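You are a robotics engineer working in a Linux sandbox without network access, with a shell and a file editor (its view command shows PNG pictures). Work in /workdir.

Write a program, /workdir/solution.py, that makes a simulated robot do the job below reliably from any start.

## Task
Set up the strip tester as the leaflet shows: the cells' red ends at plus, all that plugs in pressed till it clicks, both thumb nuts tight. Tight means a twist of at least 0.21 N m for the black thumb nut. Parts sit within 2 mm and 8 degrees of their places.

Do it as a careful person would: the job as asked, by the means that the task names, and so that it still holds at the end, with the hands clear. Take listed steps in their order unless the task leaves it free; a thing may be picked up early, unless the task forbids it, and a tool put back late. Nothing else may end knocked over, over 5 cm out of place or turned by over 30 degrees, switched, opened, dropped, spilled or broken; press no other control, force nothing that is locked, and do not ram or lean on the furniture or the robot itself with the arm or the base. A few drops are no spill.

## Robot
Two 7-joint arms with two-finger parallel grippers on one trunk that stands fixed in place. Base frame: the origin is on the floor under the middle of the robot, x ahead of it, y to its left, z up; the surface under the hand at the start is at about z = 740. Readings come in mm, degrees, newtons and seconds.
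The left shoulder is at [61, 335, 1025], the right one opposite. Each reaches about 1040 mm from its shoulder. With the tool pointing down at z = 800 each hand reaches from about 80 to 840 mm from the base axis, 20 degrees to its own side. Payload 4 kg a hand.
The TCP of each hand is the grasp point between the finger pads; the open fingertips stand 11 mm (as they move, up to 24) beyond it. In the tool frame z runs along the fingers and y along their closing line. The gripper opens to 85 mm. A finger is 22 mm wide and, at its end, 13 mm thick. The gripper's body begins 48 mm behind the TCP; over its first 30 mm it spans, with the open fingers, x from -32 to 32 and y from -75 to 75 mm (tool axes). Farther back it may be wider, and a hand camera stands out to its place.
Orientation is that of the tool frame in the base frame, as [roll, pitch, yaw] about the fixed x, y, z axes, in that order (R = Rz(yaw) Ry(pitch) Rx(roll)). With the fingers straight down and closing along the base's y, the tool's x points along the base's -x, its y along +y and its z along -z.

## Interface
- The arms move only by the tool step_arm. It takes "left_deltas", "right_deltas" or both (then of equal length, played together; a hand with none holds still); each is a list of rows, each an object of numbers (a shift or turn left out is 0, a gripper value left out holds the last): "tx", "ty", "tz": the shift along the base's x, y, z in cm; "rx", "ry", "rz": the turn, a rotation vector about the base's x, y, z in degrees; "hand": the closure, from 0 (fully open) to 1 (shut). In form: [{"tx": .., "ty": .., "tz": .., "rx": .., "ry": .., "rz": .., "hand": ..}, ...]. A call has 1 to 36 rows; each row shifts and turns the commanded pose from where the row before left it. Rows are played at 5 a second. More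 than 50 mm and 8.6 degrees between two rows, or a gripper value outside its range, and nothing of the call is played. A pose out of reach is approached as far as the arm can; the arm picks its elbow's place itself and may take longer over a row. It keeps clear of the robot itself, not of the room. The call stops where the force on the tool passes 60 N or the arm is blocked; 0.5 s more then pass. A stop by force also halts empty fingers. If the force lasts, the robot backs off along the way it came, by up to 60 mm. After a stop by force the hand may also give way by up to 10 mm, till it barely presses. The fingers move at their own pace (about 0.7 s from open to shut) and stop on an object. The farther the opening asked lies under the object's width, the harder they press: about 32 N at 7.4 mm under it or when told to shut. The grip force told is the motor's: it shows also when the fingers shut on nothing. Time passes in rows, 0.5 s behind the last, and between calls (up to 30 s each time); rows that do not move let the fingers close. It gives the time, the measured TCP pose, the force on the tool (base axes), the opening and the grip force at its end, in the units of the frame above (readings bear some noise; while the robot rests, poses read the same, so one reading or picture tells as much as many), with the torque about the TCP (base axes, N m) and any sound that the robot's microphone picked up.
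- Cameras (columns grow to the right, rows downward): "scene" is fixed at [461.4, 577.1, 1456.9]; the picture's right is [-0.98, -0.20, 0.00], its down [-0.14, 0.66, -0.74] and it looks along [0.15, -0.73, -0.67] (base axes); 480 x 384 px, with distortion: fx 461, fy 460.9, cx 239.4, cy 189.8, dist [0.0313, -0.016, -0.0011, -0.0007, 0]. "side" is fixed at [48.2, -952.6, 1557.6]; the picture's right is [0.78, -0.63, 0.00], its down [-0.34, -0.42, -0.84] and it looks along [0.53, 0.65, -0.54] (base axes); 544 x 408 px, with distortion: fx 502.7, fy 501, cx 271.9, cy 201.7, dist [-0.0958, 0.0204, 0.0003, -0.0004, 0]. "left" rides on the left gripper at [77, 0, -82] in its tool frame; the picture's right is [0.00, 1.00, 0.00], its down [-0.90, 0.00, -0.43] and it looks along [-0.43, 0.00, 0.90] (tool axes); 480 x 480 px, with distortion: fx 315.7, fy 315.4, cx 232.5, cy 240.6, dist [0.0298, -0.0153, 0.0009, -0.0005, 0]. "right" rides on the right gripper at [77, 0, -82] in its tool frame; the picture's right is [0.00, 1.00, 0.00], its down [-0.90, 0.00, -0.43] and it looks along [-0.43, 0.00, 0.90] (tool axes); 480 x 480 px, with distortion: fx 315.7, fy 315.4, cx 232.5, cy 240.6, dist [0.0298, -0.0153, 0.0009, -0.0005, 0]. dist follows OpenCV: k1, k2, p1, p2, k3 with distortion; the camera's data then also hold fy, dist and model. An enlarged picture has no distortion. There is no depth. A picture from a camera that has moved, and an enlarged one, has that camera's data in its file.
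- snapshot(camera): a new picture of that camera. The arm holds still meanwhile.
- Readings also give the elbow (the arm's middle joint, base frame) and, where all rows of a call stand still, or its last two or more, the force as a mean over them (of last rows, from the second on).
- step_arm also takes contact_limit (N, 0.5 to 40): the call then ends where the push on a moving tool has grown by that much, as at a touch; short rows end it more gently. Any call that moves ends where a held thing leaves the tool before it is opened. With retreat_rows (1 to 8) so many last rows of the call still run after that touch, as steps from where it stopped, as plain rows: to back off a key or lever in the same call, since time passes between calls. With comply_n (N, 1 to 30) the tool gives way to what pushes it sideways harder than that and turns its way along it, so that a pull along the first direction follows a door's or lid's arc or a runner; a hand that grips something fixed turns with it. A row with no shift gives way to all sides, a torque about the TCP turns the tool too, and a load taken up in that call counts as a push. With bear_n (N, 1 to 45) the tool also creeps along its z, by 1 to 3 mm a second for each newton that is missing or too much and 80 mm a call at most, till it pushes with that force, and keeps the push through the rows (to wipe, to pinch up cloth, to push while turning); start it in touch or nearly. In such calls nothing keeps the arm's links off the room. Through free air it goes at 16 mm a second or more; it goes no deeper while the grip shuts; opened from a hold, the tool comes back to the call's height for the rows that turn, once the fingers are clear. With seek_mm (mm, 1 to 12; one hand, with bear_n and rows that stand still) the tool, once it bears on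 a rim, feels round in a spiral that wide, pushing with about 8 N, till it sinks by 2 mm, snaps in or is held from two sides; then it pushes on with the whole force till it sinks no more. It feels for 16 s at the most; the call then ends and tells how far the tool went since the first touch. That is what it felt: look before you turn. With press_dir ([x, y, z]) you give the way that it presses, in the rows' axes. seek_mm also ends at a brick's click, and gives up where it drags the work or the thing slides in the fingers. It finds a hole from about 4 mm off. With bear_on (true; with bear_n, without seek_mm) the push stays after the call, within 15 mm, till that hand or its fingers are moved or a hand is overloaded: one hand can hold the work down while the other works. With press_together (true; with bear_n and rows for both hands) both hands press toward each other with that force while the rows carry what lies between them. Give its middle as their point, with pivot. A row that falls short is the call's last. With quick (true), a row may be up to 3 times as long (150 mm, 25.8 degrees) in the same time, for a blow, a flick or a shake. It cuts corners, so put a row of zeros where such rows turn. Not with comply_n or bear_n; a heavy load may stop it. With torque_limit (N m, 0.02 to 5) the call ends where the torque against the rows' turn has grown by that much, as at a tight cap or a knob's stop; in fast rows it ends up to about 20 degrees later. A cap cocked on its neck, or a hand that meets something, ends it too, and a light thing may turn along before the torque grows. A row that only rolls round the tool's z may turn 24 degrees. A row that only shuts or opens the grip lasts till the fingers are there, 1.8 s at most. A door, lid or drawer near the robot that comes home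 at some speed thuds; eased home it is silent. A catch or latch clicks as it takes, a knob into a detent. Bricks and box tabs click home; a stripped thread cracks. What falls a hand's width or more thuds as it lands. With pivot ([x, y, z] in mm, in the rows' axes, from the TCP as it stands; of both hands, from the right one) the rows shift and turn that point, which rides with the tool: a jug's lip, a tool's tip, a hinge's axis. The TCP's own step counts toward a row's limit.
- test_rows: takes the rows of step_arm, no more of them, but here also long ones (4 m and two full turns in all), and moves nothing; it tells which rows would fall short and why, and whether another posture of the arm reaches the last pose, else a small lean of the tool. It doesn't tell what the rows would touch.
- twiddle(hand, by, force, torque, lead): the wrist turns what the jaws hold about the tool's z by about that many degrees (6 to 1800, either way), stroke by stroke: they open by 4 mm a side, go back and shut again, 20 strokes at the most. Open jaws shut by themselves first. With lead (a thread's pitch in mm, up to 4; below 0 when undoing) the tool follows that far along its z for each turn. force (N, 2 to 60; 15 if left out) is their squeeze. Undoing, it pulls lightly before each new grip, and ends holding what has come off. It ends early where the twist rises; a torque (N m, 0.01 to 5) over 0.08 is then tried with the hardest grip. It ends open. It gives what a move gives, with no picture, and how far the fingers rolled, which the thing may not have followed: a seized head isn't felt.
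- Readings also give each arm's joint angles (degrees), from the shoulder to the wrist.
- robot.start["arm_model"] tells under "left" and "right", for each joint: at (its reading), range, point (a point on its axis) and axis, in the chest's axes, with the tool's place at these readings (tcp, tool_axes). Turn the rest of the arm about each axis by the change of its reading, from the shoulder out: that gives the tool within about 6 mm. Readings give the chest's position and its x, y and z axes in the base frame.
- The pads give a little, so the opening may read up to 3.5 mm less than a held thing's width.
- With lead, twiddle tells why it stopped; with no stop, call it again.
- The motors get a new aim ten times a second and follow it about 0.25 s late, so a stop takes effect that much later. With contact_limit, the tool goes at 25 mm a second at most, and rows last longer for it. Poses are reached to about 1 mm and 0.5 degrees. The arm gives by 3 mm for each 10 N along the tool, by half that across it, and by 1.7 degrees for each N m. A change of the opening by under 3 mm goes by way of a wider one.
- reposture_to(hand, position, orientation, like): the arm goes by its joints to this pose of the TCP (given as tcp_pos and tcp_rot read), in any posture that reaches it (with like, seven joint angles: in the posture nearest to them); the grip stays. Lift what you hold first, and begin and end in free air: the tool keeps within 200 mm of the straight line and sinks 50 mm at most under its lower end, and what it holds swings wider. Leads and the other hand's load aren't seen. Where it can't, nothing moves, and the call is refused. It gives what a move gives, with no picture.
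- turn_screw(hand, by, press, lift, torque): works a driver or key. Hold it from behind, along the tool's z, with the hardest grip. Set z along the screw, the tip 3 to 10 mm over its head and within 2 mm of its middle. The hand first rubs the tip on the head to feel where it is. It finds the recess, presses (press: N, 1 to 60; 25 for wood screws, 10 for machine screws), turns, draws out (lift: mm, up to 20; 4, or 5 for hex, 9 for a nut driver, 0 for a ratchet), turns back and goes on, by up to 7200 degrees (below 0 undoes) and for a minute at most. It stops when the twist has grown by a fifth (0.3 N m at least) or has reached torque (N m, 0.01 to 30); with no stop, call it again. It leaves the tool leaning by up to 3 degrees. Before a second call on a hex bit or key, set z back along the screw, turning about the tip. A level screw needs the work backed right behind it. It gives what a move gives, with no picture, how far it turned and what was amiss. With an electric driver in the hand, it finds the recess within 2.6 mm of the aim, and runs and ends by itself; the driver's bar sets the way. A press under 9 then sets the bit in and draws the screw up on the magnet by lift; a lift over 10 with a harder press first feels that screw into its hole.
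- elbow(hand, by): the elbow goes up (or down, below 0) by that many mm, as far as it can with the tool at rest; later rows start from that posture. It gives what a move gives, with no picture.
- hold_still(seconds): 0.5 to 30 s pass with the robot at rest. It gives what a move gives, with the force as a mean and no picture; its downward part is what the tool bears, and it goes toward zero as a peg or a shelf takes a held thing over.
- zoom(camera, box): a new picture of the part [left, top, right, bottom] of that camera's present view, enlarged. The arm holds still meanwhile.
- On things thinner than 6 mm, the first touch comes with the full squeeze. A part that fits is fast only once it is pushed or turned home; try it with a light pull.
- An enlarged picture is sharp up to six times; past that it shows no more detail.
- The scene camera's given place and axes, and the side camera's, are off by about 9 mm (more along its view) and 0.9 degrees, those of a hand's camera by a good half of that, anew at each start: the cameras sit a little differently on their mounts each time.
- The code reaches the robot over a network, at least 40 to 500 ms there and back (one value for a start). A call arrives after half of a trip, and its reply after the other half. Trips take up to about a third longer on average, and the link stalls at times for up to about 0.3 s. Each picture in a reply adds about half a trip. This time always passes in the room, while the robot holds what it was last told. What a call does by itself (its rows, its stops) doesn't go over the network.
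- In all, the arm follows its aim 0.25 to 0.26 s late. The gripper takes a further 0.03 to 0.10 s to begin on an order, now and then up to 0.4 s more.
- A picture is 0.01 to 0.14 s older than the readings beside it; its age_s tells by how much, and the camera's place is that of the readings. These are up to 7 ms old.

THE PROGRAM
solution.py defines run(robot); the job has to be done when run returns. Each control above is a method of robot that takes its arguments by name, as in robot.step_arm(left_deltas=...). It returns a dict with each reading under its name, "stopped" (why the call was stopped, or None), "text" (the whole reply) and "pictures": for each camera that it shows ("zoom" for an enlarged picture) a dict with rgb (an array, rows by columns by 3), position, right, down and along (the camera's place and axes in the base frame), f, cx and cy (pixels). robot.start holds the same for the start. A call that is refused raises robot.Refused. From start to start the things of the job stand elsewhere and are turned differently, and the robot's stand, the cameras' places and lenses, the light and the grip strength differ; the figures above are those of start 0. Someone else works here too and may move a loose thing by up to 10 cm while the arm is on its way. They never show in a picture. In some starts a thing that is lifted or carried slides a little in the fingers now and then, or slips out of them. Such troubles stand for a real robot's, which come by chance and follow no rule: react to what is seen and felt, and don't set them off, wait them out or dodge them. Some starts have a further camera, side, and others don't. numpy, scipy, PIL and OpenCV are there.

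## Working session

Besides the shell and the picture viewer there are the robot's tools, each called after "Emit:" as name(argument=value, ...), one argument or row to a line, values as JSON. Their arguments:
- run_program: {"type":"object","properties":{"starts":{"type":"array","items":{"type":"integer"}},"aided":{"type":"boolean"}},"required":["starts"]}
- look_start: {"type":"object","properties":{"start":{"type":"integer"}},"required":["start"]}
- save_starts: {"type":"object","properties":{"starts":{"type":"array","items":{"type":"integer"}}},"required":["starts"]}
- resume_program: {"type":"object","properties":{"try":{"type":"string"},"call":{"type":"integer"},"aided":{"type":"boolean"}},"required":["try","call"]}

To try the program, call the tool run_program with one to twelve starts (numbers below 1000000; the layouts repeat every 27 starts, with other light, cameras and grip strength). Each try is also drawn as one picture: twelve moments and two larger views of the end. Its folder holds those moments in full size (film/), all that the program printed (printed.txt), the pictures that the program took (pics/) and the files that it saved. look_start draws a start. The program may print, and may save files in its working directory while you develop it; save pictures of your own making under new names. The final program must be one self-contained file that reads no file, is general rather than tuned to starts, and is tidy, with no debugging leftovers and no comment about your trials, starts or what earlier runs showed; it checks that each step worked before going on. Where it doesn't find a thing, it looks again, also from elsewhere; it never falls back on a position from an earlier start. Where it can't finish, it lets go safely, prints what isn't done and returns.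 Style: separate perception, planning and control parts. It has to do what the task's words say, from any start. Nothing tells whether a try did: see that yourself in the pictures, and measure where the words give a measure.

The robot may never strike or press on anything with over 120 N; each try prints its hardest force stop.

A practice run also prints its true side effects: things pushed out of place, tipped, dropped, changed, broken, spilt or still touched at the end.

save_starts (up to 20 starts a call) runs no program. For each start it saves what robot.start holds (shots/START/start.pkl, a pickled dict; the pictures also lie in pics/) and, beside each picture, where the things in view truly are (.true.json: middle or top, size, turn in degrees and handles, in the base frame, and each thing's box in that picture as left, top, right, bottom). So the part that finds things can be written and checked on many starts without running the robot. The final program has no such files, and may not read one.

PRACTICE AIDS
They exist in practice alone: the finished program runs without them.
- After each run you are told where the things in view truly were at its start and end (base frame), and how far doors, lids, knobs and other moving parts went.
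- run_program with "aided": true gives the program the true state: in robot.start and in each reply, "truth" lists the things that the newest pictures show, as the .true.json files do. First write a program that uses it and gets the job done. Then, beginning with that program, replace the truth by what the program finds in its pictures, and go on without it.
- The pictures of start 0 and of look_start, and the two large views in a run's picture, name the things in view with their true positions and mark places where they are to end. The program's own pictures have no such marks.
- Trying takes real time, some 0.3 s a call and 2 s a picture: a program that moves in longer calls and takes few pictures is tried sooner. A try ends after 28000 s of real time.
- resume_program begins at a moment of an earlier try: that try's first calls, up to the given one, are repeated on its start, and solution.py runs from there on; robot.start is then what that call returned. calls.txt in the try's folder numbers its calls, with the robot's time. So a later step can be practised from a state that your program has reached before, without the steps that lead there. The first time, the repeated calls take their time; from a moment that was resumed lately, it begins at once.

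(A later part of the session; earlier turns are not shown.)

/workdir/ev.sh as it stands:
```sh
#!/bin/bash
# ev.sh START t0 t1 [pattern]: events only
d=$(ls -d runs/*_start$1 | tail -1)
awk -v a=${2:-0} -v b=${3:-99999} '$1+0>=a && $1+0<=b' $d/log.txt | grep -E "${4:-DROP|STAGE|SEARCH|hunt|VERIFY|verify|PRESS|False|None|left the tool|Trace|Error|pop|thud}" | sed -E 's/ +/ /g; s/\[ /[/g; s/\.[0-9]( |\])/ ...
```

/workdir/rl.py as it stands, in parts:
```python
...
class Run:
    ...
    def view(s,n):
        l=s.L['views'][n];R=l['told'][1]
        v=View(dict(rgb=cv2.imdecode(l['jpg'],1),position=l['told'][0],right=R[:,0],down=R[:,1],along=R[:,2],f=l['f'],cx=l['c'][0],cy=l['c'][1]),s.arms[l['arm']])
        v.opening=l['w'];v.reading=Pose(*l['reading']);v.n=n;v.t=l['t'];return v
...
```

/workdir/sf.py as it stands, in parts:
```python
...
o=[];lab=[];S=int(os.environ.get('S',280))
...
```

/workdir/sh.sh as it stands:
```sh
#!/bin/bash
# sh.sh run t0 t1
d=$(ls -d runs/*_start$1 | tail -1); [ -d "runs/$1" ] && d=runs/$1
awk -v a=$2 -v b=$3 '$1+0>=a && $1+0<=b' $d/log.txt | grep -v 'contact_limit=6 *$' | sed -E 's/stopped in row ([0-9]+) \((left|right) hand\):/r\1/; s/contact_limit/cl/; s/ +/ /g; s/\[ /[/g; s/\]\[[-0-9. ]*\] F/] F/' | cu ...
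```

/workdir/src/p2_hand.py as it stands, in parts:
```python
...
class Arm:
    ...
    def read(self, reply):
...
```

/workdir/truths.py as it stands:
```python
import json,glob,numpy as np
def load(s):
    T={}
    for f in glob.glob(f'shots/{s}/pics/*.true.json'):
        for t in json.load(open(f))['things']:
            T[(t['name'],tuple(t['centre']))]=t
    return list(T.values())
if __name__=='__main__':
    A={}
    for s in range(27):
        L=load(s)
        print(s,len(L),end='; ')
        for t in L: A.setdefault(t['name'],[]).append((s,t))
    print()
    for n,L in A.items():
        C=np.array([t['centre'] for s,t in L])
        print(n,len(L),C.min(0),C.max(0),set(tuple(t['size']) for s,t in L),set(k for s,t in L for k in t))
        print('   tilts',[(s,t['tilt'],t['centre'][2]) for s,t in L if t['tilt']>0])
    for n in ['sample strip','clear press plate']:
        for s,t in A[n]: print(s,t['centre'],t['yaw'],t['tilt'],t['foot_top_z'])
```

Emit:
run_program(
  starts=[216,190,204,205,206,211,197,199,192,198,201,203],
)

```text
start 216: the program ran to its end; ended at 2114 s after 689 calls; force stops 0; side effects: none; picture: runs/024_start216/film.png
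truly, at the start (base frame, mm): white end stop middle [778.0, 214.0, 756.0], turned 156.0 degrees; spacer sleeve middle [532.0, -312.0, 756.0], turned -16.0 degrees; white end stop middle [782.0, 99.0, 756.0], turned 6.0 degrees; spacer sleeve middle [761.0, -411.0, 756.0], turned -145.0 degrees; sample strip middle [580.0, -132.0, 750.0], turned -176.0 degrees; clear press plate middle [635.0, 50.0, 756.0], turned -90.0 degrees; brown probe block middle [571.0, 97.0, 752.0], turned 136.0 degrees; brown probe block middle [529.0, 0.0, 752.0], turned 50.0 degrees; brown probe block middle [548.0, 46.0, 752.0], turned -94.0 degrees; brown probe block middle [722.0, 116.0, 752.0], turned -39.0 degrees; brown probe block middle [699.0, 205.0, 752.0], turned -53.0 degrees; brown probe block middle [562.0, -81.0, 752.0], turned 69.0 degrees; black thumb nut middle [743.0, -295.0, 747.0], turned -114.0 degrees; black thumb nut middle [664.0, -395.0, 747.0], turned 160.0 degrees; teal round cell middle [532.0, -233.0, 747.0], turned -21.0 degrees; teal round cell middle [660.0, -255.0, 749.0], turned -39.0 degrees
truly, at the end (base frame, mm): white end stop middle [778.0, 214.0, 756.0], turned 156.0 degrees; spacer sleeve middle [532.0, -312.0, 756.0], turned -16.0 degrees; white end stop middle [782.0, 99.0, 756.0], turned 6.0 degrees; spacer sleeve middle [761.0, -411.0, 756.0], turned -145.0 degrees; sample strip middle [580.0, -132.0, 750.0], turned -176.0 degrees; clear press plate middle [635.0, 50.0, 756.0], turned -90.0 degrees; brown probe block middle [802.0, -29.0, 791.0], turned -110.0 degrees; brown probe block middle [809.0, -122.0, 788.0], turned -89.0 degrees; brown probe block middle [809.0, -80.0, 788.0], turned -89.0 degrees; brown probe block middle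 [809.0, -142.0, 789.0], turned -91.0 degrees; brown probe block middle [832.0, 4.0, 783.0], turned -59.0 degrees; brown probe block middle [809.0, -100.0, 788.0], turned -90.0 degrees; black thumb nut middle [743.0, -295.0, 747.0], turned -114.0 degrees; black thumb nut middle [664.0, -395.0, 747.0], turned 160.0 degrees; teal round cell middle [532.0, -233.0, 747.0], turned -21.0 degrees; teal round cell middle [660.0, -255.0, 749.0], turned -39.0 degrees
Stopped: practice time cap. Not done: probe block (not fitted), end stop (not fitted), end stop (not fitted), sample strip (not fitted), spacer sleeve (not fitted), spacer sleeve (not fitted), press plate (not fitted), thumb nut (not fitted), thumb nut (not fitted), cell (not fitted), cell (not fitted), fuse (not fitted), relay (not fitted), green lamp (not fitted), red lamp (not fitted).
fitted 5 t 2113.5 MB 281 cpu 559

start 190: the program ran to its end; ended at 1108 s after 432 calls; force stops 0; side effects: none; picture: runs/024_start190/film.png
truly, at the start (base frame, mm): white end stop middle [659.0, 312.0, 756.0], turned -8.0 degrees; spacer sleeve middle [504.0, 147.0, 756.0], turned -71.0 degrees; white end stop middle [707.0, 456.0, 756.0], turned -101.0 degrees; spacer sleeve middle [772.0, -248.0, 756.0], turned -101.0 degrees; sample strip middle [585.0, 35.0, 755.0], turned -90.0 degrees; clear press plate middle [591.0, 297.0, 756.0], turned -94.0 degrees; brown probe block middle [712.0, 401.0, 752.0], turned -159.0 degrees; brown probe block middle [534.0, 107.0, 752.0], turned -72.0 degrees; brown probe block middle [482.0, 9.0, 752.0], turned 40.0 degrees; brown probe block middle [522.0, 189.0, 752.0], turned 92.0 degrees; brown probe block middle [638.0, -29.0, 752.0], turned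 -8.0 degrees; brown probe block middle [483.0, 71.0, 752.0], turned 135.0 degrees; black thumb nut middle [803.0, -113.0, 747.0], turned -171.0 degrees; black thumb nut middle [913.0, -181.0, 747.0], turned -97.0 degrees; teal round cell middle [577.0, -73.0, 751.0], turned -3.0 degrees; teal round cell middle [677.0, -119.0, 747.0], turned 47.0 degrees
truly, at the end (base frame, mm): white end stop middle [759.0, 40.0, 790.0], turned -91.0 degrees; spacer sleeve middle [759.0, 214.0, 790.0], turned -68.0 degrees; white end stop middle [759.0, 179.0, 790.0], turned 90.0 degrees; spacer sleeve middle [759.0, 6.0, 790.0], turned 12.0 degrees; sample strip middle [759.0, 109.0, 803.0], turned -90.0 degrees; clear press plate middle [759.0, 110.0, 811.0], turned 90.0 degrees; brown probe block middle [759.0, 120.0, 788.0], turned 90.0 degrees; brown probe block middle [759.0, 78.0, 788.0], turned -90.0 degrees; brown probe block middle [759.0, 57.0, 788.0], turned 90.0 degrees; brown probe block middle [759.0, 141.0, 788.0], turned 90.0 degrees; brown probe block middle [759.0, 162.0, 788.0], turned -90.0 degrees; brown probe block middle [759.0, 99.0, 788.0], turned 90.0 degrees; black thumb nut middle [759.0, 214.0, 822.0], turned -144.0 degrees; black thumb nut middle [759.0, 6.0, 822.0], turned -123.0 degrees; teal round cell middle [681.0, 214.0, 785.0], turned -90.0 degrees; teal round cell middle [681.0, 148.0, 785.0], turned -91.0 degrees
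fitted 20 t 1108.0 MB 351 cpu 199

start 204: the program ran to its end; ended at 1591 s after 643 calls; force stops 0; side effects: none; picture: runs/024_start204/film.png
truly, at the start (base frame, mm): white end stop middle [782.0, 377.0, 756.0], turned 64.0 degrees; spacer sleeve middle [510.0, 89.0, 756.0], turned -64.0 degrees; white end stop middle [698.0, 348.0, 756.0], turned 158.0 degrees; spacer sleeve middle [512.0, 15.0, 756.0], turned 102.0 degrees; sample strip middle [585.0, 35.0, 755.0], turned -90.0 degrees; clear press plate middle [585.0, 250.0, 756.0], turned -90.0 degrees; brown probe block middle [459.0, 494.0, 752.0], turned -83.0 degrees; brown probe block middle [516.0, 325.0, 752.0], turned 73.0 degrees; brown probe block middle [485.0, 276.0, 752.0], turned 42.0 degrees; brown probe block middle [516.0, 213.0, 752.0], turned -116.0 degrees; brown probe block middle [504.0, 168.0, 752.0], turned -107.0 degrees; brown probe block middle [483.0, -90.0, 752.0], turned 50.0 degrees; black thumb nut middle [671.0, -122.0, 747.0], turned -159.0 degrees; black thumb nut middle [734.0, -154.0, 747.0], turned 25.0 degrees; teal round cell middle [575.0, -50.0, 747.0], turned -5.0 degrees; teal round cell middle [600.0, -105.0, 751.0], turned -90.0 degrees
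truly, at the end (base frame, mm): white end stop middle [760.0, 41.0, 790.0], turned -90.0 degrees; spacer sleeve middle [759.0, 6.0, 790.0], turned -54.0 degrees; white end stop middle [760.0, 180.0, 790.0], turned 90.0 degrees; spacer sleeve middle [759.0, 214.0, 790.0], turned 136.0 degrees; sample strip middle [760.0, 110.0, 803.0], turned -90.0 degrees; clear press plate middle [759.0, 110.0, 811.0], turned -90.0 degrees; brown probe block middle [759.0, 141.0, 788.0], turned 90.0 degrees; brown probe block middle [759.0, 121.0, 788.0], turned 90.0 degrees; brown probe block middle [759.0, 163.0, 788.0], turned 90.0 degrees; brown probe block middle [759.0, 100.0, 788.0], turned -90.0 degrees; brown probe block middle [759.0, 57.0, 788.0], turned -90.0 degrees; brown probe block middle [759.0, 79.0, 788.0], turned 90.0 degrees; black thumb nut middle [759.0, 214.0, 822.0], turned -179.0 degrees; black thumb nut middle [759.0, 6.0, 822.0], turned 106.0 degrees; teal round cell middle [681.0, 214.0, 784.0], turned -90.0 degrees; teal round cell middle [681.0, 148.0, 784.0], turned -90.0 degrees
fitted 20 t 1590.6 MB 354 cpu 422

start 205: the program ran to its end; ended at 2117 s after 695 calls; force stops 0; side effects: bar back was pushed out of place; picture: runs/024_start205/film.png
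truly, at the start (base frame, mm): white end stop middle [608.0, 175.0, 756.0], turned -125.0 degrees; spacer sleeve middle [350.0, -72.0, 756.0], turned -8.0 degrees; white end stop middle [676.0, 116.0, 756.0], turned -9.0 degrees; spacer sleeve middle [386.0, -313.0, 756.0], turned 142.0 degrees; sample strip middle [485.0, -165.0, 755.0], turned -90.0 degrees; clear press plate middle [485.0, 50.0, 756.0], turned -90.0 degrees; brown probe block middle [554.0, 116.0, 752.0], turned -165.0 degrees; brown probe block middle [427.0, 31.0, 752.0], turned 36.0 degrees; brown probe block middle [355.0, 41.0, 752.0], turned -75.0 degrees; brown probe block middle [554.0, 172.0, 752.0], turned -178.0 degrees; brown probe block middle [382.0, -129.0, 752.0], turned 105.0 degrees; brown probe block middle [570.0, -359.0, 752.0], turned -18.0 degrees; black thumb nut middle [569.0, -271.0, 747.0], turned 126.0 degrees; black thumb nut middle [622.0, -395.0, 747.0], turned 170.0 degrees; teal round cell middle [460.0, -242.0, 747.0], turned -46.0 degrees; teal round cell middle [500.0, -305.0, 751.0], turned -90.0 degrees
truly, at the end (base frame, mm): white end stop middle [659.0, -159.0, 790.0], turned -90.0 degrees; spacer sleeve middle [659.0, 14.0, 790.0], turned -50.0 degrees; white end stop middle [659.0, -21.0, 790.0], turned 91.0 degrees; spacer sleeve middle [659.0, -194.0, 790.0], turned 157.0 degrees; sample strip middle [659.0, -89.0, 803.0], turned -90.0 degrees; clear press plate middle [660.0, -90.0, 811.0], turned -90.0 degrees; brown probe block middle [659.0, -122.0, 788.0], turned -90.0 degrees; brown probe block middle [659.0, -80.0, 788.0], turned 90.0 degrees; brown probe block middle [659.0, -59.0, 788.0], turned -90.0 degrees; brown probe block middle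 [659.0, -143.0, 788.0], turned -90.0 degrees; brown probe block middle [659.0, -38.0, 788.0], turned 89.0 degrees; brown probe block middle [659.0, -101.0, 788.0], turned 90.0 degrees; black thumb nut middle [659.0, 14.0, 822.0], turned 87.0 degrees; black thumb nut middle [659.0, -194.0, 822.0], turned -163.0 degrees; teal round cell middle [460.0, -243.0, 747.0], turned -46.0 degrees; teal round cell middle [500.0, -305.0, 751.0], turned -90.0 degrees
Stopped: practice time cap. Not done: cell (not fitted), cell (not fitted), fuse (not fitted), relay (not fitted), green lamp (not fitted), red lamp (not fitted).
fitted 14 t 2116.7 MB 311 cpu 1050

start 206: the program ran to its end; ended at 613 s after 273 calls; force stops 0; side effects: none; picture: runs/024_start206/film.png
truly, at the start (base frame, mm): white end stop middle [694.0, 380.0, 756.0], turned -82.0 degrees; spacer sleeve middle [518.0, -149.0, 756.0], turned -117.0 degrees; white end stop middle [505.0, 300.0, 756.0], turned 10.0 degrees; spacer sleeve middle [735.0, -187.0, 756.0], turned 114.0 degrees; sample strip middle [585.0, 35.0, 755.0], turned -90.0 degrees; clear press plate middle [585.0, 250.0, 756.0], turned -90.0 degrees; brown probe block middle [637.0, 227.0, 752.0], turned -167.0 degrees; brown probe block middle [636.0, 113.0, 752.0], turned -159.0 degrees; brown probe block middle [461.0, -10.0, 752.0], turned 128.0 degrees; brown probe block middle [523.0, -96.0, 752.0], turned -180.0 degrees; brown probe block middle [672.0, 453.0, 752.0], turned 143.0 degrees; brown probe block middle [472.0, 128.0, 752.0], turned -17.0 degrees; black thumb nut middle [774.0, -69.0, 747.0], turned -27.0 degrees; black thumb nut middle [709.0, -129.0, 747.0], turned 147.0 degrees; teal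 round cell middle [500.0, 56.0, 747.0], turned 87.0 degrees; teal round cell middle [642.0, -52.0, 747.0], turned -138.0 degrees
truly, at the end (base frame, mm): white end stop middle [759.0, 42.0, 790.0], turned -90.0 degrees; spacer sleeve middle [760.0, 214.0, 790.0], turned -177.0 degrees; white end stop middle [758.0, 178.0, 790.0], turned 90.0 degrees; spacer sleeve middle [759.0, 6.0, 790.0], turned 123.0 degrees; sample strip middle [758.0, 111.0, 806.0], turned -90.0 degrees; clear press plate middle [759.0, 111.0, 814.0], turned -90.0 degrees; brown probe block middle [759.0, 142.0, 788.0], turned 90.0 degrees; brown probe block middle [759.0, 162.0, 788.0], turned -90.0 degrees; brown probe block middle [759.0, 78.0, 788.0], turned 90.0 degrees; brown probe block middle [759.0, 100.0, 788.0], turned 90.0 degrees; brown probe block middle [759.0, 57.0, 788.0], turned 89.0 degrees; brown probe block middle [759.0, 120.0, 788.0], turned 90.0 degrees; black thumb nut middle [774.0, -69.0, 747.0], turned -27.0 degrees; black thumb nut middle [709.0, -129.0, 747.0], turned 147.0 degrees; teal round cell middle [500.0, 56.0, 747.0], turned 87.0 degrees; teal round cell middle [642.0, -52.0, 747.0], turned -138.0 degrees
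Stopped: the press plate could not be put down. Not done: press plate (not fitted), thumb nut (not fitted), thumb nut (not fitted), cell (not fitted), cell (not fitted), fuse (not fitted), relay (not fitted), green lamp (not fitted), red lamp (not fitted).
fitted 11 t 612.9 MB 261 cpu 204

start 211: the program ran to its end; ended at 1363 s after 532 calls; force stops 0; side effects: none; picture: runs/024_start211/film.png
truly, at the start (base frame, mm): white end stop middle [690.0, 203.0, 756.0], turned 103.0 degrees; spacer sleeve middle [587.0, -59.0, 756.0], turned 104.0 degrees; white end stop middle [473.0, 132.0, 756.0], turned -147.0 degrees; spacer sleeve middle [423.0, -90.0, 756.0], turned 103.0 degrees; sample strip middle [514.0, -125.0, 750.0], turned 99.0 degrees; clear press plate middle [535.0, 100.0, 756.0], turned -90.0 degrees; brown probe block middle [447.0, -24.0, 752.0], turned -171.0 degrees; brown probe block middle [738.0, 261.0, 752.0], turned -20.0 degrees; brown probe block middle [425.0, 67.0, 752.0], turned -20.0 degrees; brown probe block middle [615.0, -214.0, 752.0], turned -80.0 degrees; brown probe block middle [583.0, -105.0, 752.0], turned -41.0 degrees; brown probe block middle [512.0, -344.0, 752.0], turned -132.0 degrees; black thumb nut middle [673.0, -267.0, 747.0], turned -25.0 degrees; black thumb nut middle [778.0, -340.0, 747.0], turned 88.0 degrees; teal round cell middle [500.0, -255.0, 751.0], turned -90.0 degrees; teal round cell middle [550.0, -255.0, 751.0], turned -90.0 degrees
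truly, at the end (base frame, mm): white end stop middle [709.0, 29.0, 790.0], turned 91.0 degrees; spacer sleeve middle [709.0, 64.0, 790.0], turned 33.0 degrees; white end stop middle [709.0, -109.0, 790.0], turned -89.0 degrees; spacer sleeve middle [709.0, -145.0, 790.0], turned 88.0 degrees; sample strip middle [710.0, -39.0, 803.0], turned -90.0 degrees; clear press plate middle [709.0, -41.0, 811.0], turned -90.0 degrees; brown probe block middle [709.0, -72.0, 788.0], turned -90.0 degrees; brown probe block middle [709.0, 12.0, 788.0], turned -90.0 degrees; brown probe block middle [709.0, -9.0, 788.0], turned -90.0 degrees; brown probe block middle [709.0, -30.0, 788.0], turned -90.0 degrees; brown probe block middle [709.0, -93.0, 788.0], turned -90.0 degrees; brown probe block middle [709.0, -51.0, 788.0], turned -89.0 degrees; black thumb nut middle [709.0, -144.0, 822.0], turned -45.0 degrees; black thumb nut middle [709.0, 64.0, 822.0], turned 128.0 degrees; teal round cell middle [631.0, 64.0, 784.0], turned -90.0 degrees; teal round cell middle [631.0, -2.0, 785.0], turned -90.0 degrees
fitted 20 t 1362.8 MB 356 cpu 398

start 197: the program ran to its end; ended at 1087 s after 483 calls; force stops 0; side effects: none; picture: runs/024_start197/film.png
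truly, at the start (base frame, mm): white end stop middle [605.0, 230.0, 756.0], turned 51.0 degrees; spacer sleeve middle [676.0, -413.0, 756.0], turned 172.0 degrees; white end stop middle [684.0, 163.0, 756.0], turned 11.0 degrees; spacer sleeve middle [639.0, -244.0, 756.0], turned 81.0 degrees; sample strip middle [535.0, -107.0, 755.0], turned -92.0 degrees; clear press plate middle [535.0, 100.0, 756.0], turned -90.0 degrees; brown probe block middle [454.0, 248.0, 752.0], turned -86.0 degrees; brown probe block middle [786.0, 251.0, 752.0], turned -52.0 degrees; brown probe block middle [465.0, -33.0, 752.0], turned 169.0 degrees; brown probe block middle [474.0, 154.0, 752.0], turned 72.0 degrees; brown probe block middle [421.0, 34.0, 752.0], turned 118.0 degrees; brown probe block middle [444.0, -325.0, 752.0], turned -120.0 degrees; black thumb nut middle [764.0, -253.0, 747.0], turned -7.0 degrees; black thumb nut middle [678.0, -346.0, 747.0], turned -45.0 degrees; teal round cell middle [500.0, -255.0, 751.0], turned -90.0 degrees; teal round cell middle [598.0, -271.0, 747.0], turned -82.0 degrees
truly, at the end (base frame, mm): white end stop middle [709.0, 29.0, 790.0], turned 89.0 degrees; spacer sleeve middle [710.0, 64.0, 790.0], turned -141.0 degrees; white end stop middle [709.0, -109.0, 790.0], turned -90.0 degrees; spacer sleeve middle [710.0, -144.0, 790.0], turned 74.0 degrees; sample strip middle [709.0, -40.0, 803.0], turned -89.0 degrees; clear press plate middle [710.0, -40.0, 811.0], turned -90.0 degrees; brown probe block middle [709.0, 12.0, 788.0], turned -90.0 degrees; brown probe block middle [709.0, -93.0, 788.0], turned -90.0 degrees; brown probe block middle [709.0, -30.0, 788.0], turned 90.0 degrees; brown probe block middle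 [709.0, -72.0, 788.0], turned 90.0 degrees; brown probe block middle [709.0, -9.0, 788.0], turned 90.0 degrees; brown probe block middle [709.0, -51.0, 788.0], turned -90.0 degrees; black thumb nut middle [709.0, 64.0, 822.0], turned -2.0 degrees; black thumb nut middle [709.0, -144.0, 822.0], turned -34.0 degrees; teal round cell middle [631.0, 64.0, 784.0], turned -90.0 degrees; teal round cell middle [631.0, -2.0, 785.0], turned -89.0 degrees
fitted 20 t 1086.8 MB 351 cpu 271

start 199: the program ran to its end; ended at 1049 s after 446 calls; force stops 0; side effects: none; picture: runs/024_start199/film.png
truly, at the start (base frame, mm): white end stop middle [813.0, 245.0, 756.0], turned 37.0 degrees; spacer sleeve middle [730.0, -245.0, 756.0], turned -70.0 degrees; white end stop middle [493.0, 234.0, 756.0], turned -64.0 degrees; spacer sleeve middle [772.0, -348.0, 756.0], turned 110.0 degrees; sample strip middle [585.0, -115.0, 755.0], turned -90.0 degrees; clear press plate middle [585.0, 100.0, 756.0], turned -90.0 degrees; brown probe block middle [522.0, 91.0, 752.0], turned -93.0 degrees; brown probe block middle [527.0, -56.0, 752.0], turned 167.0 degrees; brown probe block middle [641.0, 173.0, 752.0], turned -3.0 degrees; brown probe block middle [751.0, 210.0, 752.0], turned -33.0 degrees; brown probe block middle [632.0, -131.0, 752.0], turned 65.0 degrees; brown probe block middle [490.0, -278.0, 752.0], turned 19.0 degrees; black thumb nut middle [677.0, -242.0, 747.0], turned 26.0 degrees; black thumb nut middle [727.0, -310.0, 747.0], turned 93.0 degrees; teal round cell middle [550.0, -255.0, 751.0], turned -90.0 degrees; teal round cell middle [600.0, -255.0, 751.0], turned -90.0 degrees
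truly, at the end (base frame, mm): white end stop middle [759.0, 29.0, 790.0], turned 87.0 degrees; spacer sleeve middle [759.0, -145.0, 790.0], turned -87.0 degrees; white end stop middle [759.0, -110.0, 790.0], turned -90.0 degrees; spacer sleeve middle [759.0, 63.0, 790.0], turned 143.0 degrees; sample strip middle [759.0, -41.0, 803.0], turned -90.0 degrees; clear press plate middle [759.0, -40.0, 811.0], turned -90.0 degrees; brown probe block middle [759.0, -30.0, 788.0], turned -91.0 degrees; brown probe block middle [759.0, -9.0, 788.0], turned -90.0 degrees; brown probe block middle [759.0, -72.0, 788.0], turned 90.0 degrees; brown probe block middle [759.0, 12.0, 788.0], turned -90.0 degrees; brown probe block middle [759.0, -93.0, 788.0], turned 90.0 degrees; brown probe block middle [759.0, -51.0, 788.0], turned -89.0 degrees; black thumb nut middle [759.0, -144.0, 822.0], turned -24.0 degrees; black thumb nut middle [759.0, 64.0, 822.0], turned 130.0 degrees; teal round cell middle [681.0, 64.0, 785.0], turned -90.0 degrees; teal round cell middle [681.0, -2.0, 784.0], turned -89.0 degrees
fitted 20 t 1049.2 MB 348 cpu 198

start 192: the program ran to its end; ended at 1163 s after 439 calls; force stops 0; side effects: none; picture: runs/024_start192/film.png
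truly, at the start (base frame, mm): white end stop middle [600.0, 193.0, 756.0], turned -113.0 degrees; spacer sleeve middle [734.0, -309.0, 756.0], turned 50.0 degrees; white end stop middle [642.0, 137.0, 756.0], turned 87.0 degrees; spacer sleeve middle [637.0, -259.0, 756.0], turned -72.0 degrees; sample strip middle [482.0, -116.0, 755.0], turned -89.0 degrees; clear press plate middle [485.0, 100.0, 756.0], turned -90.0 degrees; brown probe block middle [668.0, 241.0, 752.0], turned -28.0 degrees; brown probe block middle [370.0, 231.0, 752.0], turned 69.0 degrees; brown probe block middle [362.0, 115.0, 752.0], turned -69.0 degrees; brown probe block middle [411.0, -95.0, 752.0], turned -96.0 degrees; brown probe block middle [426.0, 234.0, 752.0], turned -151.0 degrees; brown probe block middle [400.0, -9.0, 752.0], turned -103.0 degrees; black thumb nut middle [622.0, -304.0, 747.0], turned -170.0 degrees; black thumb nut middle [644.0, -400.0, 747.0], turned -164.0 degrees; teal round cell middle [476.0, -360.0, 747.0], turned -91.0 degrees; teal round cell middle [454.0, -247.0, 751.0], turned -179.0 degrees
truly, at the end (base frame, mm): white end stop middle [659.0, -109.0, 790.0], turned -91.0 degrees; spacer sleeve middle [659.0, -144.0, 790.0], turned 36.0 degrees; white end stop middle [659.0, 29.0, 790.0], turned 90.0 degrees; spacer sleeve middle [659.0, 63.0, 790.0], turned -73.0 degrees; sample strip middle [659.0, -41.0, 803.0], turned -90.0 degrees; clear press plate middle [660.0, -39.0, 811.0], turned -90.0 degrees; brown probe block middle [659.0, -51.0, 788.0], turned -90.0 degrees; brown probe block middle [659.0, -72.0, 788.0], turned 89.0 degrees; brown probe block middle [659.0, -30.0, 788.0], turned -91.0 degrees; brown probe block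 middle [659.0, 12.0, 788.0], turned -90.0 degrees; brown probe block middle [659.0, -93.0, 788.0], turned -90.0 degrees; brown probe block middle [659.0, -9.0, 788.0], turned -90.0 degrees; black thumb nut middle [659.0, 64.0, 822.0], turned 163.0 degrees; black thumb nut middle [659.0, -144.0, 822.0], turned -154.0 degrees; teal round cell middle [581.0, -2.0, 784.0], turned -90.0 degrees; teal round cell middle [581.0, 64.0, 784.0], turned -90.0 degrees
fitted 20 t 1162.8 MB 365 cpu 248

start 198: the program ran to its end; ended at 1765 s after 651 calls; force stops 0; side effects: none; picture: runs/024_start198/film.png
truly, at the start (base frame, mm): white end stop middle [421.0, 149.0, 756.0], turned 145.0 degrees; spacer sleeve middle [598.0, -134.0, 756.0], turned 83.0 degrees; white end stop middle [636.0, 361.0, 756.0], turned 155.0 degrees; spacer sleeve middle [600.0, -198.0, 756.0], turned -159.0 degrees; sample strip middle [461.0, -66.0, 752.0], turned 30.0 degrees; clear press plate middle [485.0, 200.0, 756.0], turned -90.0 degrees; brown probe block middle [706.0, 223.0, 752.0], turned -100.0 degrees; brown probe block middle [425.0, 303.0, 752.0], turned -17.0 degrees; brown probe block middle [399.0, 250.0, 752.0], turned -102.0 degrees; brown probe block middle [348.0, 55.0, 752.0], turned 1.0 degrees; brown probe block middle [409.0, 91.0, 752.0], turned 71.0 degrees; brown probe block middle [536.0, 138.0, 752.0], turned -17.0 degrees; black thumb nut middle [733.0, -133.0, 747.0], turned 57.0 degrees; black thumb nut middle [605.0, -244.0, 747.0], turned 0.0 degrees; teal round cell middle [450.0, -155.0, 751.0], turned -90.0 degrees; teal round cell middle [665.0, -167.0, 747.0], turned 7.0 degrees
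truly, at the end (base frame, mm): white end stop middle [660.0, 129.0, 790.0], turned 90.0 degrees; spacer sleeve middle [659.0, -45.0, 790.0], turned 88.0 degrees; white end stop middle [659.0, -10.0, 790.0], turned -90.0 degrees; spacer sleeve middle [660.0, 164.0, 790.0], turned -160.0 degrees; sample strip middle [660.0, 60.0, 803.0], turned -90.0 degrees; clear press plate middle [658.0, 61.0, 811.0], turned -90.0 degrees; brown probe block middle [659.0, 49.0, 788.0], turned -90.0 degrees; brown probe block middle [659.0, 70.0, 788.0], turned -90.0 degrees; brown probe block middle [659.0, 112.0, 788.0], turned 90.0 degrees; brown probe block middle [659.0, 7.0, 788.0], turned -90.0 degrees; brown probe block middle [659.0, 28.0, 788.0], turned 90.0 degrees; brown probe block middle [659.0, 91.0, 788.0], turned -91.0 degrees; black thumb nut middle [659.0, 164.0, 822.0], turned 35.0 degrees; black thumb nut middle [659.0, -44.0, 822.0], turned -21.0 degrees; teal round cell middle [581.0, 164.0, 784.0], turned -90.0 degrees; teal round cell middle [581.0, 98.0, 785.0], turned -89.0 degrees
fitted 20 t 1765.3 MB 389 cpu 675

start 201: the program ran to its end; ended at 1193 s after 474 calls; force stops 0; side effects: none; picture: runs/024_start201/film.png
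truly, at the start (base frame, mm): white end stop middle [638.0, 318.0, 756.0], turned 6.0 degrees; spacer sleeve middle [494.0, -362.0, 756.0], turned -156.0 degrees; white end stop middle [726.0, 234.0, 756.0], turned 35.0 degrees; spacer sleeve middle [535.0, -78.0, 756.0], turned 167.0 degrees; sample strip middle [485.0, -124.0, 755.0], turned -89.0 degrees; clear press plate middle [485.0, 100.0, 756.0], turned -90.0 degrees; brown probe block middle [421.0, 187.0, 752.0], turned -138.0 degrees; brown probe block middle [539.0, 266.0, 752.0], turned 41.0 degrees; brown probe block middle [634.0, 162.0, 752.0], turned 31.0 degrees; brown probe block middle [400.0, 9.0, 752.0], turned -167.0 degrees; brown probe block middle [389.0, 96.0, 752.0], turned 159.0 degrees; brown probe block middle [375.0, -43.0, 752.0], turned 42.0 degrees; black thumb nut middle [556.0, -229.0, 747.0], turned -160.0 degrees; black thumb nut middle [635.0, -322.0, 747.0], turned -93.0 degrees; teal round cell middle [402.0, -208.0, 747.0], turned -70.0 degrees; teal round cell middle [500.0, -255.0, 751.0], turned -90.0 degrees
truly, at the end (base frame, mm): white end stop middle [659.0, -109.0, 790.0], turned -90.0 degrees; spacer sleeve middle [659.0, -145.0, 790.0], turned -174.0 degrees; white end stop middle [659.0, 29.0, 790.0], turned 90.0 degrees; spacer sleeve middle [658.0, 64.0, 790.0], turned 98.0 degrees; sample strip middle [659.0, -41.0, 803.0], turned -90.0 degrees; clear press plate middle [660.0, -40.0, 811.0], turned -90.0 degrees; brown probe block middle [659.0, -29.0, 788.0], turned -90.0 degrees; brown probe block middle [659.0, -93.0, 788.0], turned -90.0 degrees; brown probe block middle [659.0, -72.0, 788.0], turned 90.0 degrees; brown probe block middle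 [659.0, -8.0, 788.0], turned -90.0 degrees; brown probe block middle [659.0, -50.0, 788.0], turned 90.0 degrees; brown probe block middle [659.0, 13.0, 788.0], turned 90.0 degrees; black thumb nut middle [659.0, 64.0, 822.0], turned 175.0 degrees; black thumb nut middle [659.0, -144.0, 822.0], turned -79.0 degrees; teal round cell middle [581.0, 64.0, 784.0], turned -90.0 degrees; teal round cell middle [581.0, -2.0, 785.0], turned -90.0 degrees
fitted 20 t 1192.5 MB 396 cpu 291

start 203: the program ran to its end; ended at 1674 s after 685 calls; force stops 0; side effects: none; picture: runs/024_start203/film.png
truly, at the start (base frame, mm): white end stop middle [736.0, 459.0, 756.0], turned 3.0 degrees; spacer sleeve middle [723.0, -123.0, 756.0], turned 114.0 degrees; white end stop middle [782.0, 330.0, 756.0], turned 80.0 degrees; spacer sleeve middle [609.0, -200.0, 756.0], turned -46.0 degrees; sample strip middle [578.0, 29.0, 755.0], turned 16.0 degrees; clear press plate middle [585.0, 250.0, 756.0], turned -90.0 degrees; brown probe block middle [454.0, 368.0, 752.0], turned 126.0 degrees; brown probe block middle [780.0, 382.0, 752.0], turned 0.0 degrees; brown probe block middle [462.0, 183.0, 752.0], turned 48.0 degrees; brown probe block middle [520.0, 146.0, 752.0], turned 23.0 degrees; brown probe block middle [651.0, 270.0, 752.0], turned -20.0 degrees; brown probe block middle [699.0, 329.0, 752.0], turned 50.0 degrees; black thumb nut middle [787.0, -93.0, 747.0], turned -77.0 degrees; black thumb nut middle [822.0, -184.0, 747.0], turned 55.0 degrees; teal round cell middle [550.0, -105.0, 751.0], turned -90.0 degrees; teal round cell middle [600.0, -105.0, 751.0], turned -90.0 degrees
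truly, at the end (base frame, mm): white end stop middle [759.0, 179.0, 790.0], turned 90.0 degrees; spacer sleeve middle [759.0, 214.0, 790.0], turned 44.0 degrees; white end stop middle [759.0, 40.0, 790.0], turned -90.0 degrees; spacer sleeve middle [758.0, 6.0, 790.0], turned -152.0 degrees; sample strip middle [759.0, 109.0, 803.0], turned -90.0 degrees; clear press plate middle [759.0, 109.0, 811.0], turned -90.0 degrees; brown probe block middle [759.0, 99.0, 788.0], turned -90.0 degrees; brown probe block middle [759.0, 141.0, 788.0], turned -91.0 degrees; brown probe block middle [759.0, 57.0, 788.0], turned 90.0 degrees; brown probe block middle [759.0, 120.0, 788.0], turned 90.0 degrees; brown probe block middle [759.0, 162.0, 788.0], turned -90.0 degrees; brown probe block middle [759.0, 78.0, 788.0], turned -90.0 degrees; black thumb nut middle [759.0, 214.0, 822.0], turned -81.0 degrees; black thumb nut middle [759.0, 6.0, 822.0], turned 49.0 degrees; teal round cell middle [681.0, 214.0, 785.0], turned -90.0 degrees; teal round cell middle [681.0, 148.0, 784.0], turned -90.0 degrees
fitted 20 t 1674.2 MB 394 cpu 507
```

```bash
cd /workdir; grep -n 'TAKE.*strip\|TAKE.*plate' runs/024_start206/log.txt | cut -c1-60; awk '/INSERT . <sample/{on=1} on{print} /TAKE/{on=0}' runs/024_start206/log.txt | sed -E 's/stopped in row ([0-9]+) \((left|right) hand\):/r\1/; s/contact_limit/cl/; s/ +/ /g; s/\[ /[/g' | cut -c1-170; ./sh.sh 206 545 620 170 | grep -v '\. travel'; ./ev.sh 206 0 999 'INSERT . <end|sight end stop|insert ->'
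```

```text
216: 389.3 TAKE <move 3.1 L <sample strip [585.0  35.0 754.8
309: 555.2 TAKE <move 2.4 L <press plate [584.8 249.8 755.4]
 408.4 INSERT L <sample strip [-8.8 0.5 23.9] t170 h180 s0.90> [758.2 123.1 824.7] [759.1 110.2 800.0]
 412.0 . slide L 4 [757.0 122.4 834.9] y-90 l[1 -10] e [-1.2 -0.7 0.2] 0.3 F [0.0 0.0 0.1] T [2 -1 -1] w34.3/25 sw11 cl=4 
 413.9 . lower L 6 [759.9 123.4 827.7] y-90 l[1 -10] e [1.7 0.3 6.0] 0.4 F [-0.4 0.3 0.7] T [4 0 -1] w34.3/25 sw11 cl=4 STOP:r6 TOUCH
 416.3 . lower L 8 [759.9 123.4 827.5] y-90 l[1 -10] e [0.4 0.3 5.8] 0.2 F [0.1 -0.8 0.8] T [1 -4 -1] w34.3/24 sw11 cl=4 STOP:r8 TOUCH
 418.8 . lower L 8 [756.9 123.5 827.7] y-90 l[1 -10] e [-0.0 0.4 6.0] 0.2 F [0.2 -0.1 0.3] T [-2 2 5] w34.3/25 sw12 cl=4 STOP:r8 TOUCH
 421.4 . lower L 8 [757.6 123.2 827.2] y-90 l[1 -10] e [-0.6 0.1 5.5] 0.3 F [0.0 -1.5 1.5] T [-4 3 0] w34.3/25 sw12 cl=4 STOP:r8 TOUCH
 421.4 insert -> True
 423.2 . release L 4 [758.0 123.0 841.7] y-90 l[1 -10] e [0.7 -0.2 -0.5] 0.0 F [0.7 -0.2 -0.1] T [-2 1 0] w51.8/0 sw11 
 425.5 . travel L 5 [750.9 135.8 908.8] y-90 l[1 -10] e [-1.2 1.0 0.1] 0.1 F [-0.2 0.3 -0.2] T [-2 -1 5] w51.8/0 sw15 13,67,15,18,-24,93,-100 
 425.5 ~ sight sample strip v51 s0.79 c0.93 [-0.3 -0.4 0.0][0.0 -0.0 -0.4]
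 425.5 plan#10 4.6s
 425.5 TAKE <move 1.1 L <spacer sleeve [517.5 -147.5 756.5] t0 h4 s0.68> pick [525.0 -139.0 775.3] y-131 l[-7 -8] w17 to [759.1 214.2 790.5] fit>
 551.1 . lower R 27 [756.4 -5.5 813.8] y-105 l[7 28] e [0.2 -0.4 3.4] 0.3 F [-0.7 -0.3 1.2] T [1 -1 3] w18.0/25 sw11 cl=4 STOP:r27 TOUCH
 551.1 insert -> True
 553.2 . release R 5 [756.9 -6.0 836.9] y-105 l[7 28] e [0.4 -0.5 -0.0] 0.1 F [0.7 0.3 0.2] T [-2 -4 -2] w34.8/0 sw10 
 555.2 ~ sight spacer sleeve v67 s0.84 c1.00 [0.1 -1.0 0.0][0.0 0.0 0.0]
 555.2 plan#14 1.8s
 555.2 TAKE <move 2.4 L <press plate [584.8 249.8 755.4] t2 h90 s0.93> pick [584.2 269.7 768.9] y90 l[2 -20] w48 to [759.1 110.2 807.0] fit>
 555.2 PARK R
 562.1 . park R 15 [381.1 -469.7 1030.7] y-70 l[0 0] e [1.1 0.3 0.7] 0.2 F [-0.2 -0.2 -0.4] T [-3 -1 1] w34.8/0 sw1 
 562.1 park -> True
 565.4 ~ sight press plate v68 s0.90 c1.00 [-0.5 0.2 -0.0][0.0 0.0 -0.1]
 569.2 . slide L 6 [581.6 268.6 768.3] y90 l[2 -20] e [-2.2 -1.3 -0.6] 0.2 F [0.9 0.4 0.6] T [-1 1 1] w66.6/0 sw22 cl=5 
 570.1 . slide L 1 [583.3 269.6 768.8] y90 l[2 -20] e [-0.5 -0.3 -0.1] 0.1 F [0.2 -0.2 -0.2] T [-1 3 -1] w66.6/0 sw22 cl=5 
 571.7 . take L 1 [583.3 269.6 768.8] y90 l[2 -20] e [-0.3 -0.2 -0.1] 0.1 F [-0.5 0.0 0.2] T [5 -5 -3] w48.1/24 sw22 
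 573.1 . slide L 3 [583.1 269.5 774.5] y90 l[2 -20] e [-0.4 -0.2 -0.3] 0.0 F [-0.8 -0.1 -0.4] T [0 -2 1] w48.1/24 sw23 cl=12 
 574.4 . slide L 3 [582.2 270.7 797.2] y90 l[2 -20] e [-1.1 1.1 0.5] 0.0 F [-0.1 0.0 -1.0] T [4 2 1] w48.1/25 sw22 
 574.4 take -> <press plate [13.9 -0.5 19.4] t160 h-180 s0.90>
 574.4 FIT L <press plate [13.9 -0.5 19.4] t160 h-180 s0.90> [759.1 110.2 807.0]
 577.7 ~ inhand press plate v69 s0.92 [-1.2 -0.0 3.6][0.1 -0.6 -0.4]
 581.2 ~ inhand press plate v70 s0.91 [0.0 -0.0 0.0][-0.0 -0.3 0.1]
 581.2 INSERT L <press plate [12.6 -0.0 22.9] t159 h180 s0.91> [759.2 130.2 827.9] [759.1 110.2 807.0]
 584.4 . slide L 4 [759.4 129.8 855.6] y90 l[0 -21] e [0.2 -0.4 -0.3] 0.3 F [-0.3 -0.3 -1.6] T [4 -4 -1] w48.1/24 sw26 cl=4 
 587.9 . lower L 14 [759.4 130.5 832.6] y90 l[0 -21] e [0.2 0.3 7.7] 0.3 F [-0.9 -0.4 1.3] T [-2 1 1] w48.1/24 sw26 cl=4 STOP:r14 TOUCH
 589.6 . slide L 9 [759.3 130.4 832.5] y90 l[0 -21] e [-0.1 -0.1 12.6] 0.2 F [-0.2 0.5 0.0] T [-4 -2 3] w48.1/24 sw27 cl=7 STOP:r5 TOUCH
 589.6 insert -> False
 591.9 . slide L 8 [760.1 130.1 871.1] y90 l[0 -21] e [0.9 -0.1 1.2] 0.2 F [0.7 0.5 -1.0] T [0 -1 3] w48.1/24 sw29 
 593.3 ~ inhand press plate v71 s0.98 [-0.3 0.2 0.8][0.2 0.1 -0.3]
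 593.3 INSERT L <press plate [12.3 0.2 23.7] t159 h180 s0.98> [759.4 130.2 828.8] [759.1 110.2 807.0]
 595.2 . slide L 4 [759.3 130.4 856.4] y90 l[0 -21] e [-0.1 0.2 -0.4] 0.2 F [-0.2 -0.2 -0.8] T [5 -1 0] w48.1/25 sw25 cl=4 
 598.6 . lower L 14 [759.4 129.5 832.6] y90 l[-1 -21] e [0.0 -0.7 6.8] 0.4 F [-0.6 0.5 0.5] T [12 0 15] w48.1/25 sw26 cl=4 STOP:r14 TOUCH
 600.3 . slide L 8 [759.4 129.6 832.6] y90 l[-1 -21] e [0.0 0.1 11.8] 0.0 F [-1.0 1.2 0.2] T [12 0 17] w48.1/25 sw27 cl=7 STOP:r5 TOUCH
 600.3 insert -> False
 602.6 . slide L 8 [759.6 131.1 870.1] y90 l[0 -21] e [0.2 0.9 -0.7] 0.4 F [0.5 -0.8 -0.3] T [-2 0 0] w48.1/25 sw26 
 602.6 SET_DOWN L <press plate [12.3 0.2 23.7] t159 h180 s0.98>
 606.0 . slide L 27 [759.1 130.7 832.4] y90 l[0 -21] e [-0.4 0.1 92.4] 0.2 F [-0.9 -0.8 -0.1] T [-17 1 -4] w48.1/24 sw25 cl=3 STOP:r10 TOUCH
 608.3 . release L 7 [758.2 130.6 872.6] y90 l[0 -21] e [-0.9 -0.1 0.2] 0.1 F [-0.3 0.2 -0.2] T [2 -4 3] w60.3/0 sw28 
 608.3 PARK L
 612.9 . park L 14 [382.8 471.7 1030.1] y70 l[0 0] e [2.8 1.7 0.1] 0.1 F [0.9 -0.2 -0.2] T [-1 0 -3] w60.3/0 sw6 
 612.9 park -> True
 106 insert -> True
 134 insert -> True
 164 insert -> True
 192 insert -> True
 228 insert -> True
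 321 insert -> True
 332 ~ sight stop v42 s1.00 c1.00 [-0 -1 -0][-0 0 0]
 349 INSERT L <stop [0 0 17] t171 h0 s0.93> [758 182 807] [759 180 774]
 359 insert -> True
 363 ~ sight stop v45 s0.98 c1.00 [-0 -2 -0][0 -0 -0]
 366 ~ sight stop v46 s0.96 c1.00 [0 -0 -0][-0 -0 -0]
 380 INSERT L <stop [5 0 17] t150 h-180 s0.98> [758 44 807] [759 40 774]
 385 insert -> True
 389 ~ sight stop v48 s0.93 c1.00 [0 0 -0][-0 -0 0]
 421 insert -> True
 488 insert -> True
 551 insert -> True
 589 insert -> False
 600 insert -> False
```

```bash
cd /workdir && cat sf.py; export OMP_NUM_THREADS=1; ./sh.sh 206 349 390 150 | grep -v '\. travel' | head -30; python3 - <<'EOF'
exec(open('rl.py').read())
r=Run(206);o=[cv2.resize((255*(r.view(n).rgb[:,:,::-1]/255.)**.9).astype('u1'),(480,480)) for n in (45,46,48,50,51,67)]
cv2.imwrite('v/a.png',np.vstack([np.hstack(o[:3]),np.hstack(o[3:])]))
EOF
```

```text
exec(open('rl.py').read())
# sf.py START:v,v,... START:h3 ...
o=[];lab=[];S=int(os.environ.get('S',280))
for a in sys.argv[1:]:
    d,items=a.split(':');r=Run(d)
    for it in items.split(','):
        if it[0]=='h':
            ps=r.hunt_pics(int(it[1:]),size=S);o+=ps;lab+=[f'{d} {it}']*len(ps)
        elif it[0]=='r':
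            o.append(cv2.resize((255*(r.view(int(it[1:])).rgb[:,:,::-1]/255.)**.75).astype('u1'),(S,S),interpolation=cv2.INTER_AREA));lab.append(f'{d} {it}')
        else:
            f=[f for f in r.fits if f['v'][0]==int(it)][-1];v=r.view(int(it))
            o.append(cv2.resize(overlay(v,[(BY[f['kind']].shape,Pose(*f['b']))]),(S,S),interpolation=cv2.INTER_AREA));lab.append(f"{d} v{it} {f['by'][:6]} {f['s']:.2f}")
montage(o,'v/a.png',int(os.environ.get('C',5)),1,lab)
 349.5 ~ inhand end stop v44 s0.93 [-0.2 0.1 0.3][0.1 -0.1 0.1]
 349.5 INSERT L <end stop [0.4 0.4 17.1] t171 h0 s0.93> [758.6 182.3 807.0] [759.1 180.2 774.0]
 351.9 . slide L 7 [759.1 182.5 822.0] y-90 l[1 -8] e [0.5 0.2 2.0] 0.3 F [0.2 0.1 -0.5] T [-5 -4 -1] w47.8/25 sw12 cl=4 
 353.8 . lower L 9 [759.6 182.6 816.3] y-90 l[0 -8] e [1.0 0.3 12.3] 0.3 F [0.2 -0.4 -0.1] T [0 4 -1] w47.8/24 sw13 cl=4 STOP:r6 TOUCH
 359.0 . seek L 3 [758.5 180.0 806.5] y-90 l[0 -9] e [-1.1 -2.6 -9.8] 0.7 F [0.3 0.1 2.2] T [1 -5 0] w47.8/25 sw11 bear_n=10 seek_mm=4 STOP:r3 it sank
 359.0 insert -> True
 361.1 . release L 5 [758.2 179.7 829.6] y-90 l[0 -9] e [-0.3 -0.3 -0.4] 0.1 F [-0.6 -0.1 0.0] T [-1 1 0] w66.3/0 sw11 
 363.0 ~ sight end stop v45 s0.98 c1.00 [-0.2 -2.0 -0.0][0.0 -0.0 -0.2]
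 363.0 plan#8 0.5s
 363.0 TAKE <move 1.6 L <end stop [693.9 379.8 756.0] t0 h-82 s0.87> pick [693.3 384.2 770.6] y-82 l[4 -30] w48 to [759.1 40.2 774.0] fit>
 366.6 ~ sight end stop v46 s0.96 c1.00 [0.7 -0.3 -0.0][-0.0 -0.0 -0.5]
 370.8 . slide L 7 [694.0 383.3 770.9] y-83 l[4 -30] e [-0.1 -0.6 0.3] 0.2 F [-0.2 0.2 0.4] T [-1 -4 2] w66.3/0 sw2 cl=5 
 372.4 . take L 1 [694.1 384.1 771.1] y-82 l[4 -30] e [0.1 0.4 0.4] 0.1 F [0.8 0.6 -0.8] T [4 -2 -1] w48.4/25 sw2 
 373.7 . slide L 3 [694.1 384.3 776.6] y-82 l[4 -30] e [0.0 0.4 -0.3] 0.1 F [0.8 0.5 -0.3] T [-2 -1 -1] w48.4/24 sw3 cl=12 
 374.9 . slide L 3 [693.5 383.1 799.3] y-82 l[4 -30] e [-0.6 -0.9 0.5] 0.1 F [-0.9 -0.1 0.2] T [4 2 -2] w48.4/25 sw3 
 374.9 take -> <end stop [3.6 -0.1 15.4] t150 h-180 s0.96>
 374.9 FIT L <end stop [3.6 -0.1 15.4] t150 h-180 s0.96> [759.1 40.2 774.0]
 380.0 ~ inhand end stop v47 s0.98 [1.5 0.6 2.2][0.2 -0.1 0.1]
 380.0 INSERT L <end stop [5.1 0.6 17.6] t150 h-180 s0.98> [758.5 44.6 807.8] [759.1 40.2 774.0]
 383.0 . slide L 6 [758.2 43.9 821.5] y-90 l[0 -30] e [-0.3 -0.7 0.7] 0.2 F [0.0 0.1 -0.5] T [-1 4 0] w48.4/25 sw1 cl=4 
 385.2 . lower L 8 [759.0 45.1 807.6] y-90 l[0 -30] e [0.5 0.5 2.8] 0.2 F [-0.2 -0.2 3.5] T [6 8 0] w48.4/26 sw2 cl=4 
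 385.2 insert -> True
 387.3 . release L 5 [758.6 45.6 825.1] y-90 l[0 -30] e [-0.0 0.7 -1.7] 0.3 F [-0.7 0.1 0.1] T [1 -7 -3] w66.4/0 sw2 
 389.3 ~ sight end stop v48 s0.93 c1.00 [0.3 0.6 -0.0][-0.0 -0.0 0.1]
 389.3 plan#9 3.6s
 389.3 TAKE <move 3.1 L <sample strip [585.0 35.0 754.8] t0 h-90 s0.77> pick [584.9 48.8 776.3] y-90 l[0 -10] w34 to [759.1 110.2 800.0] fit>
```

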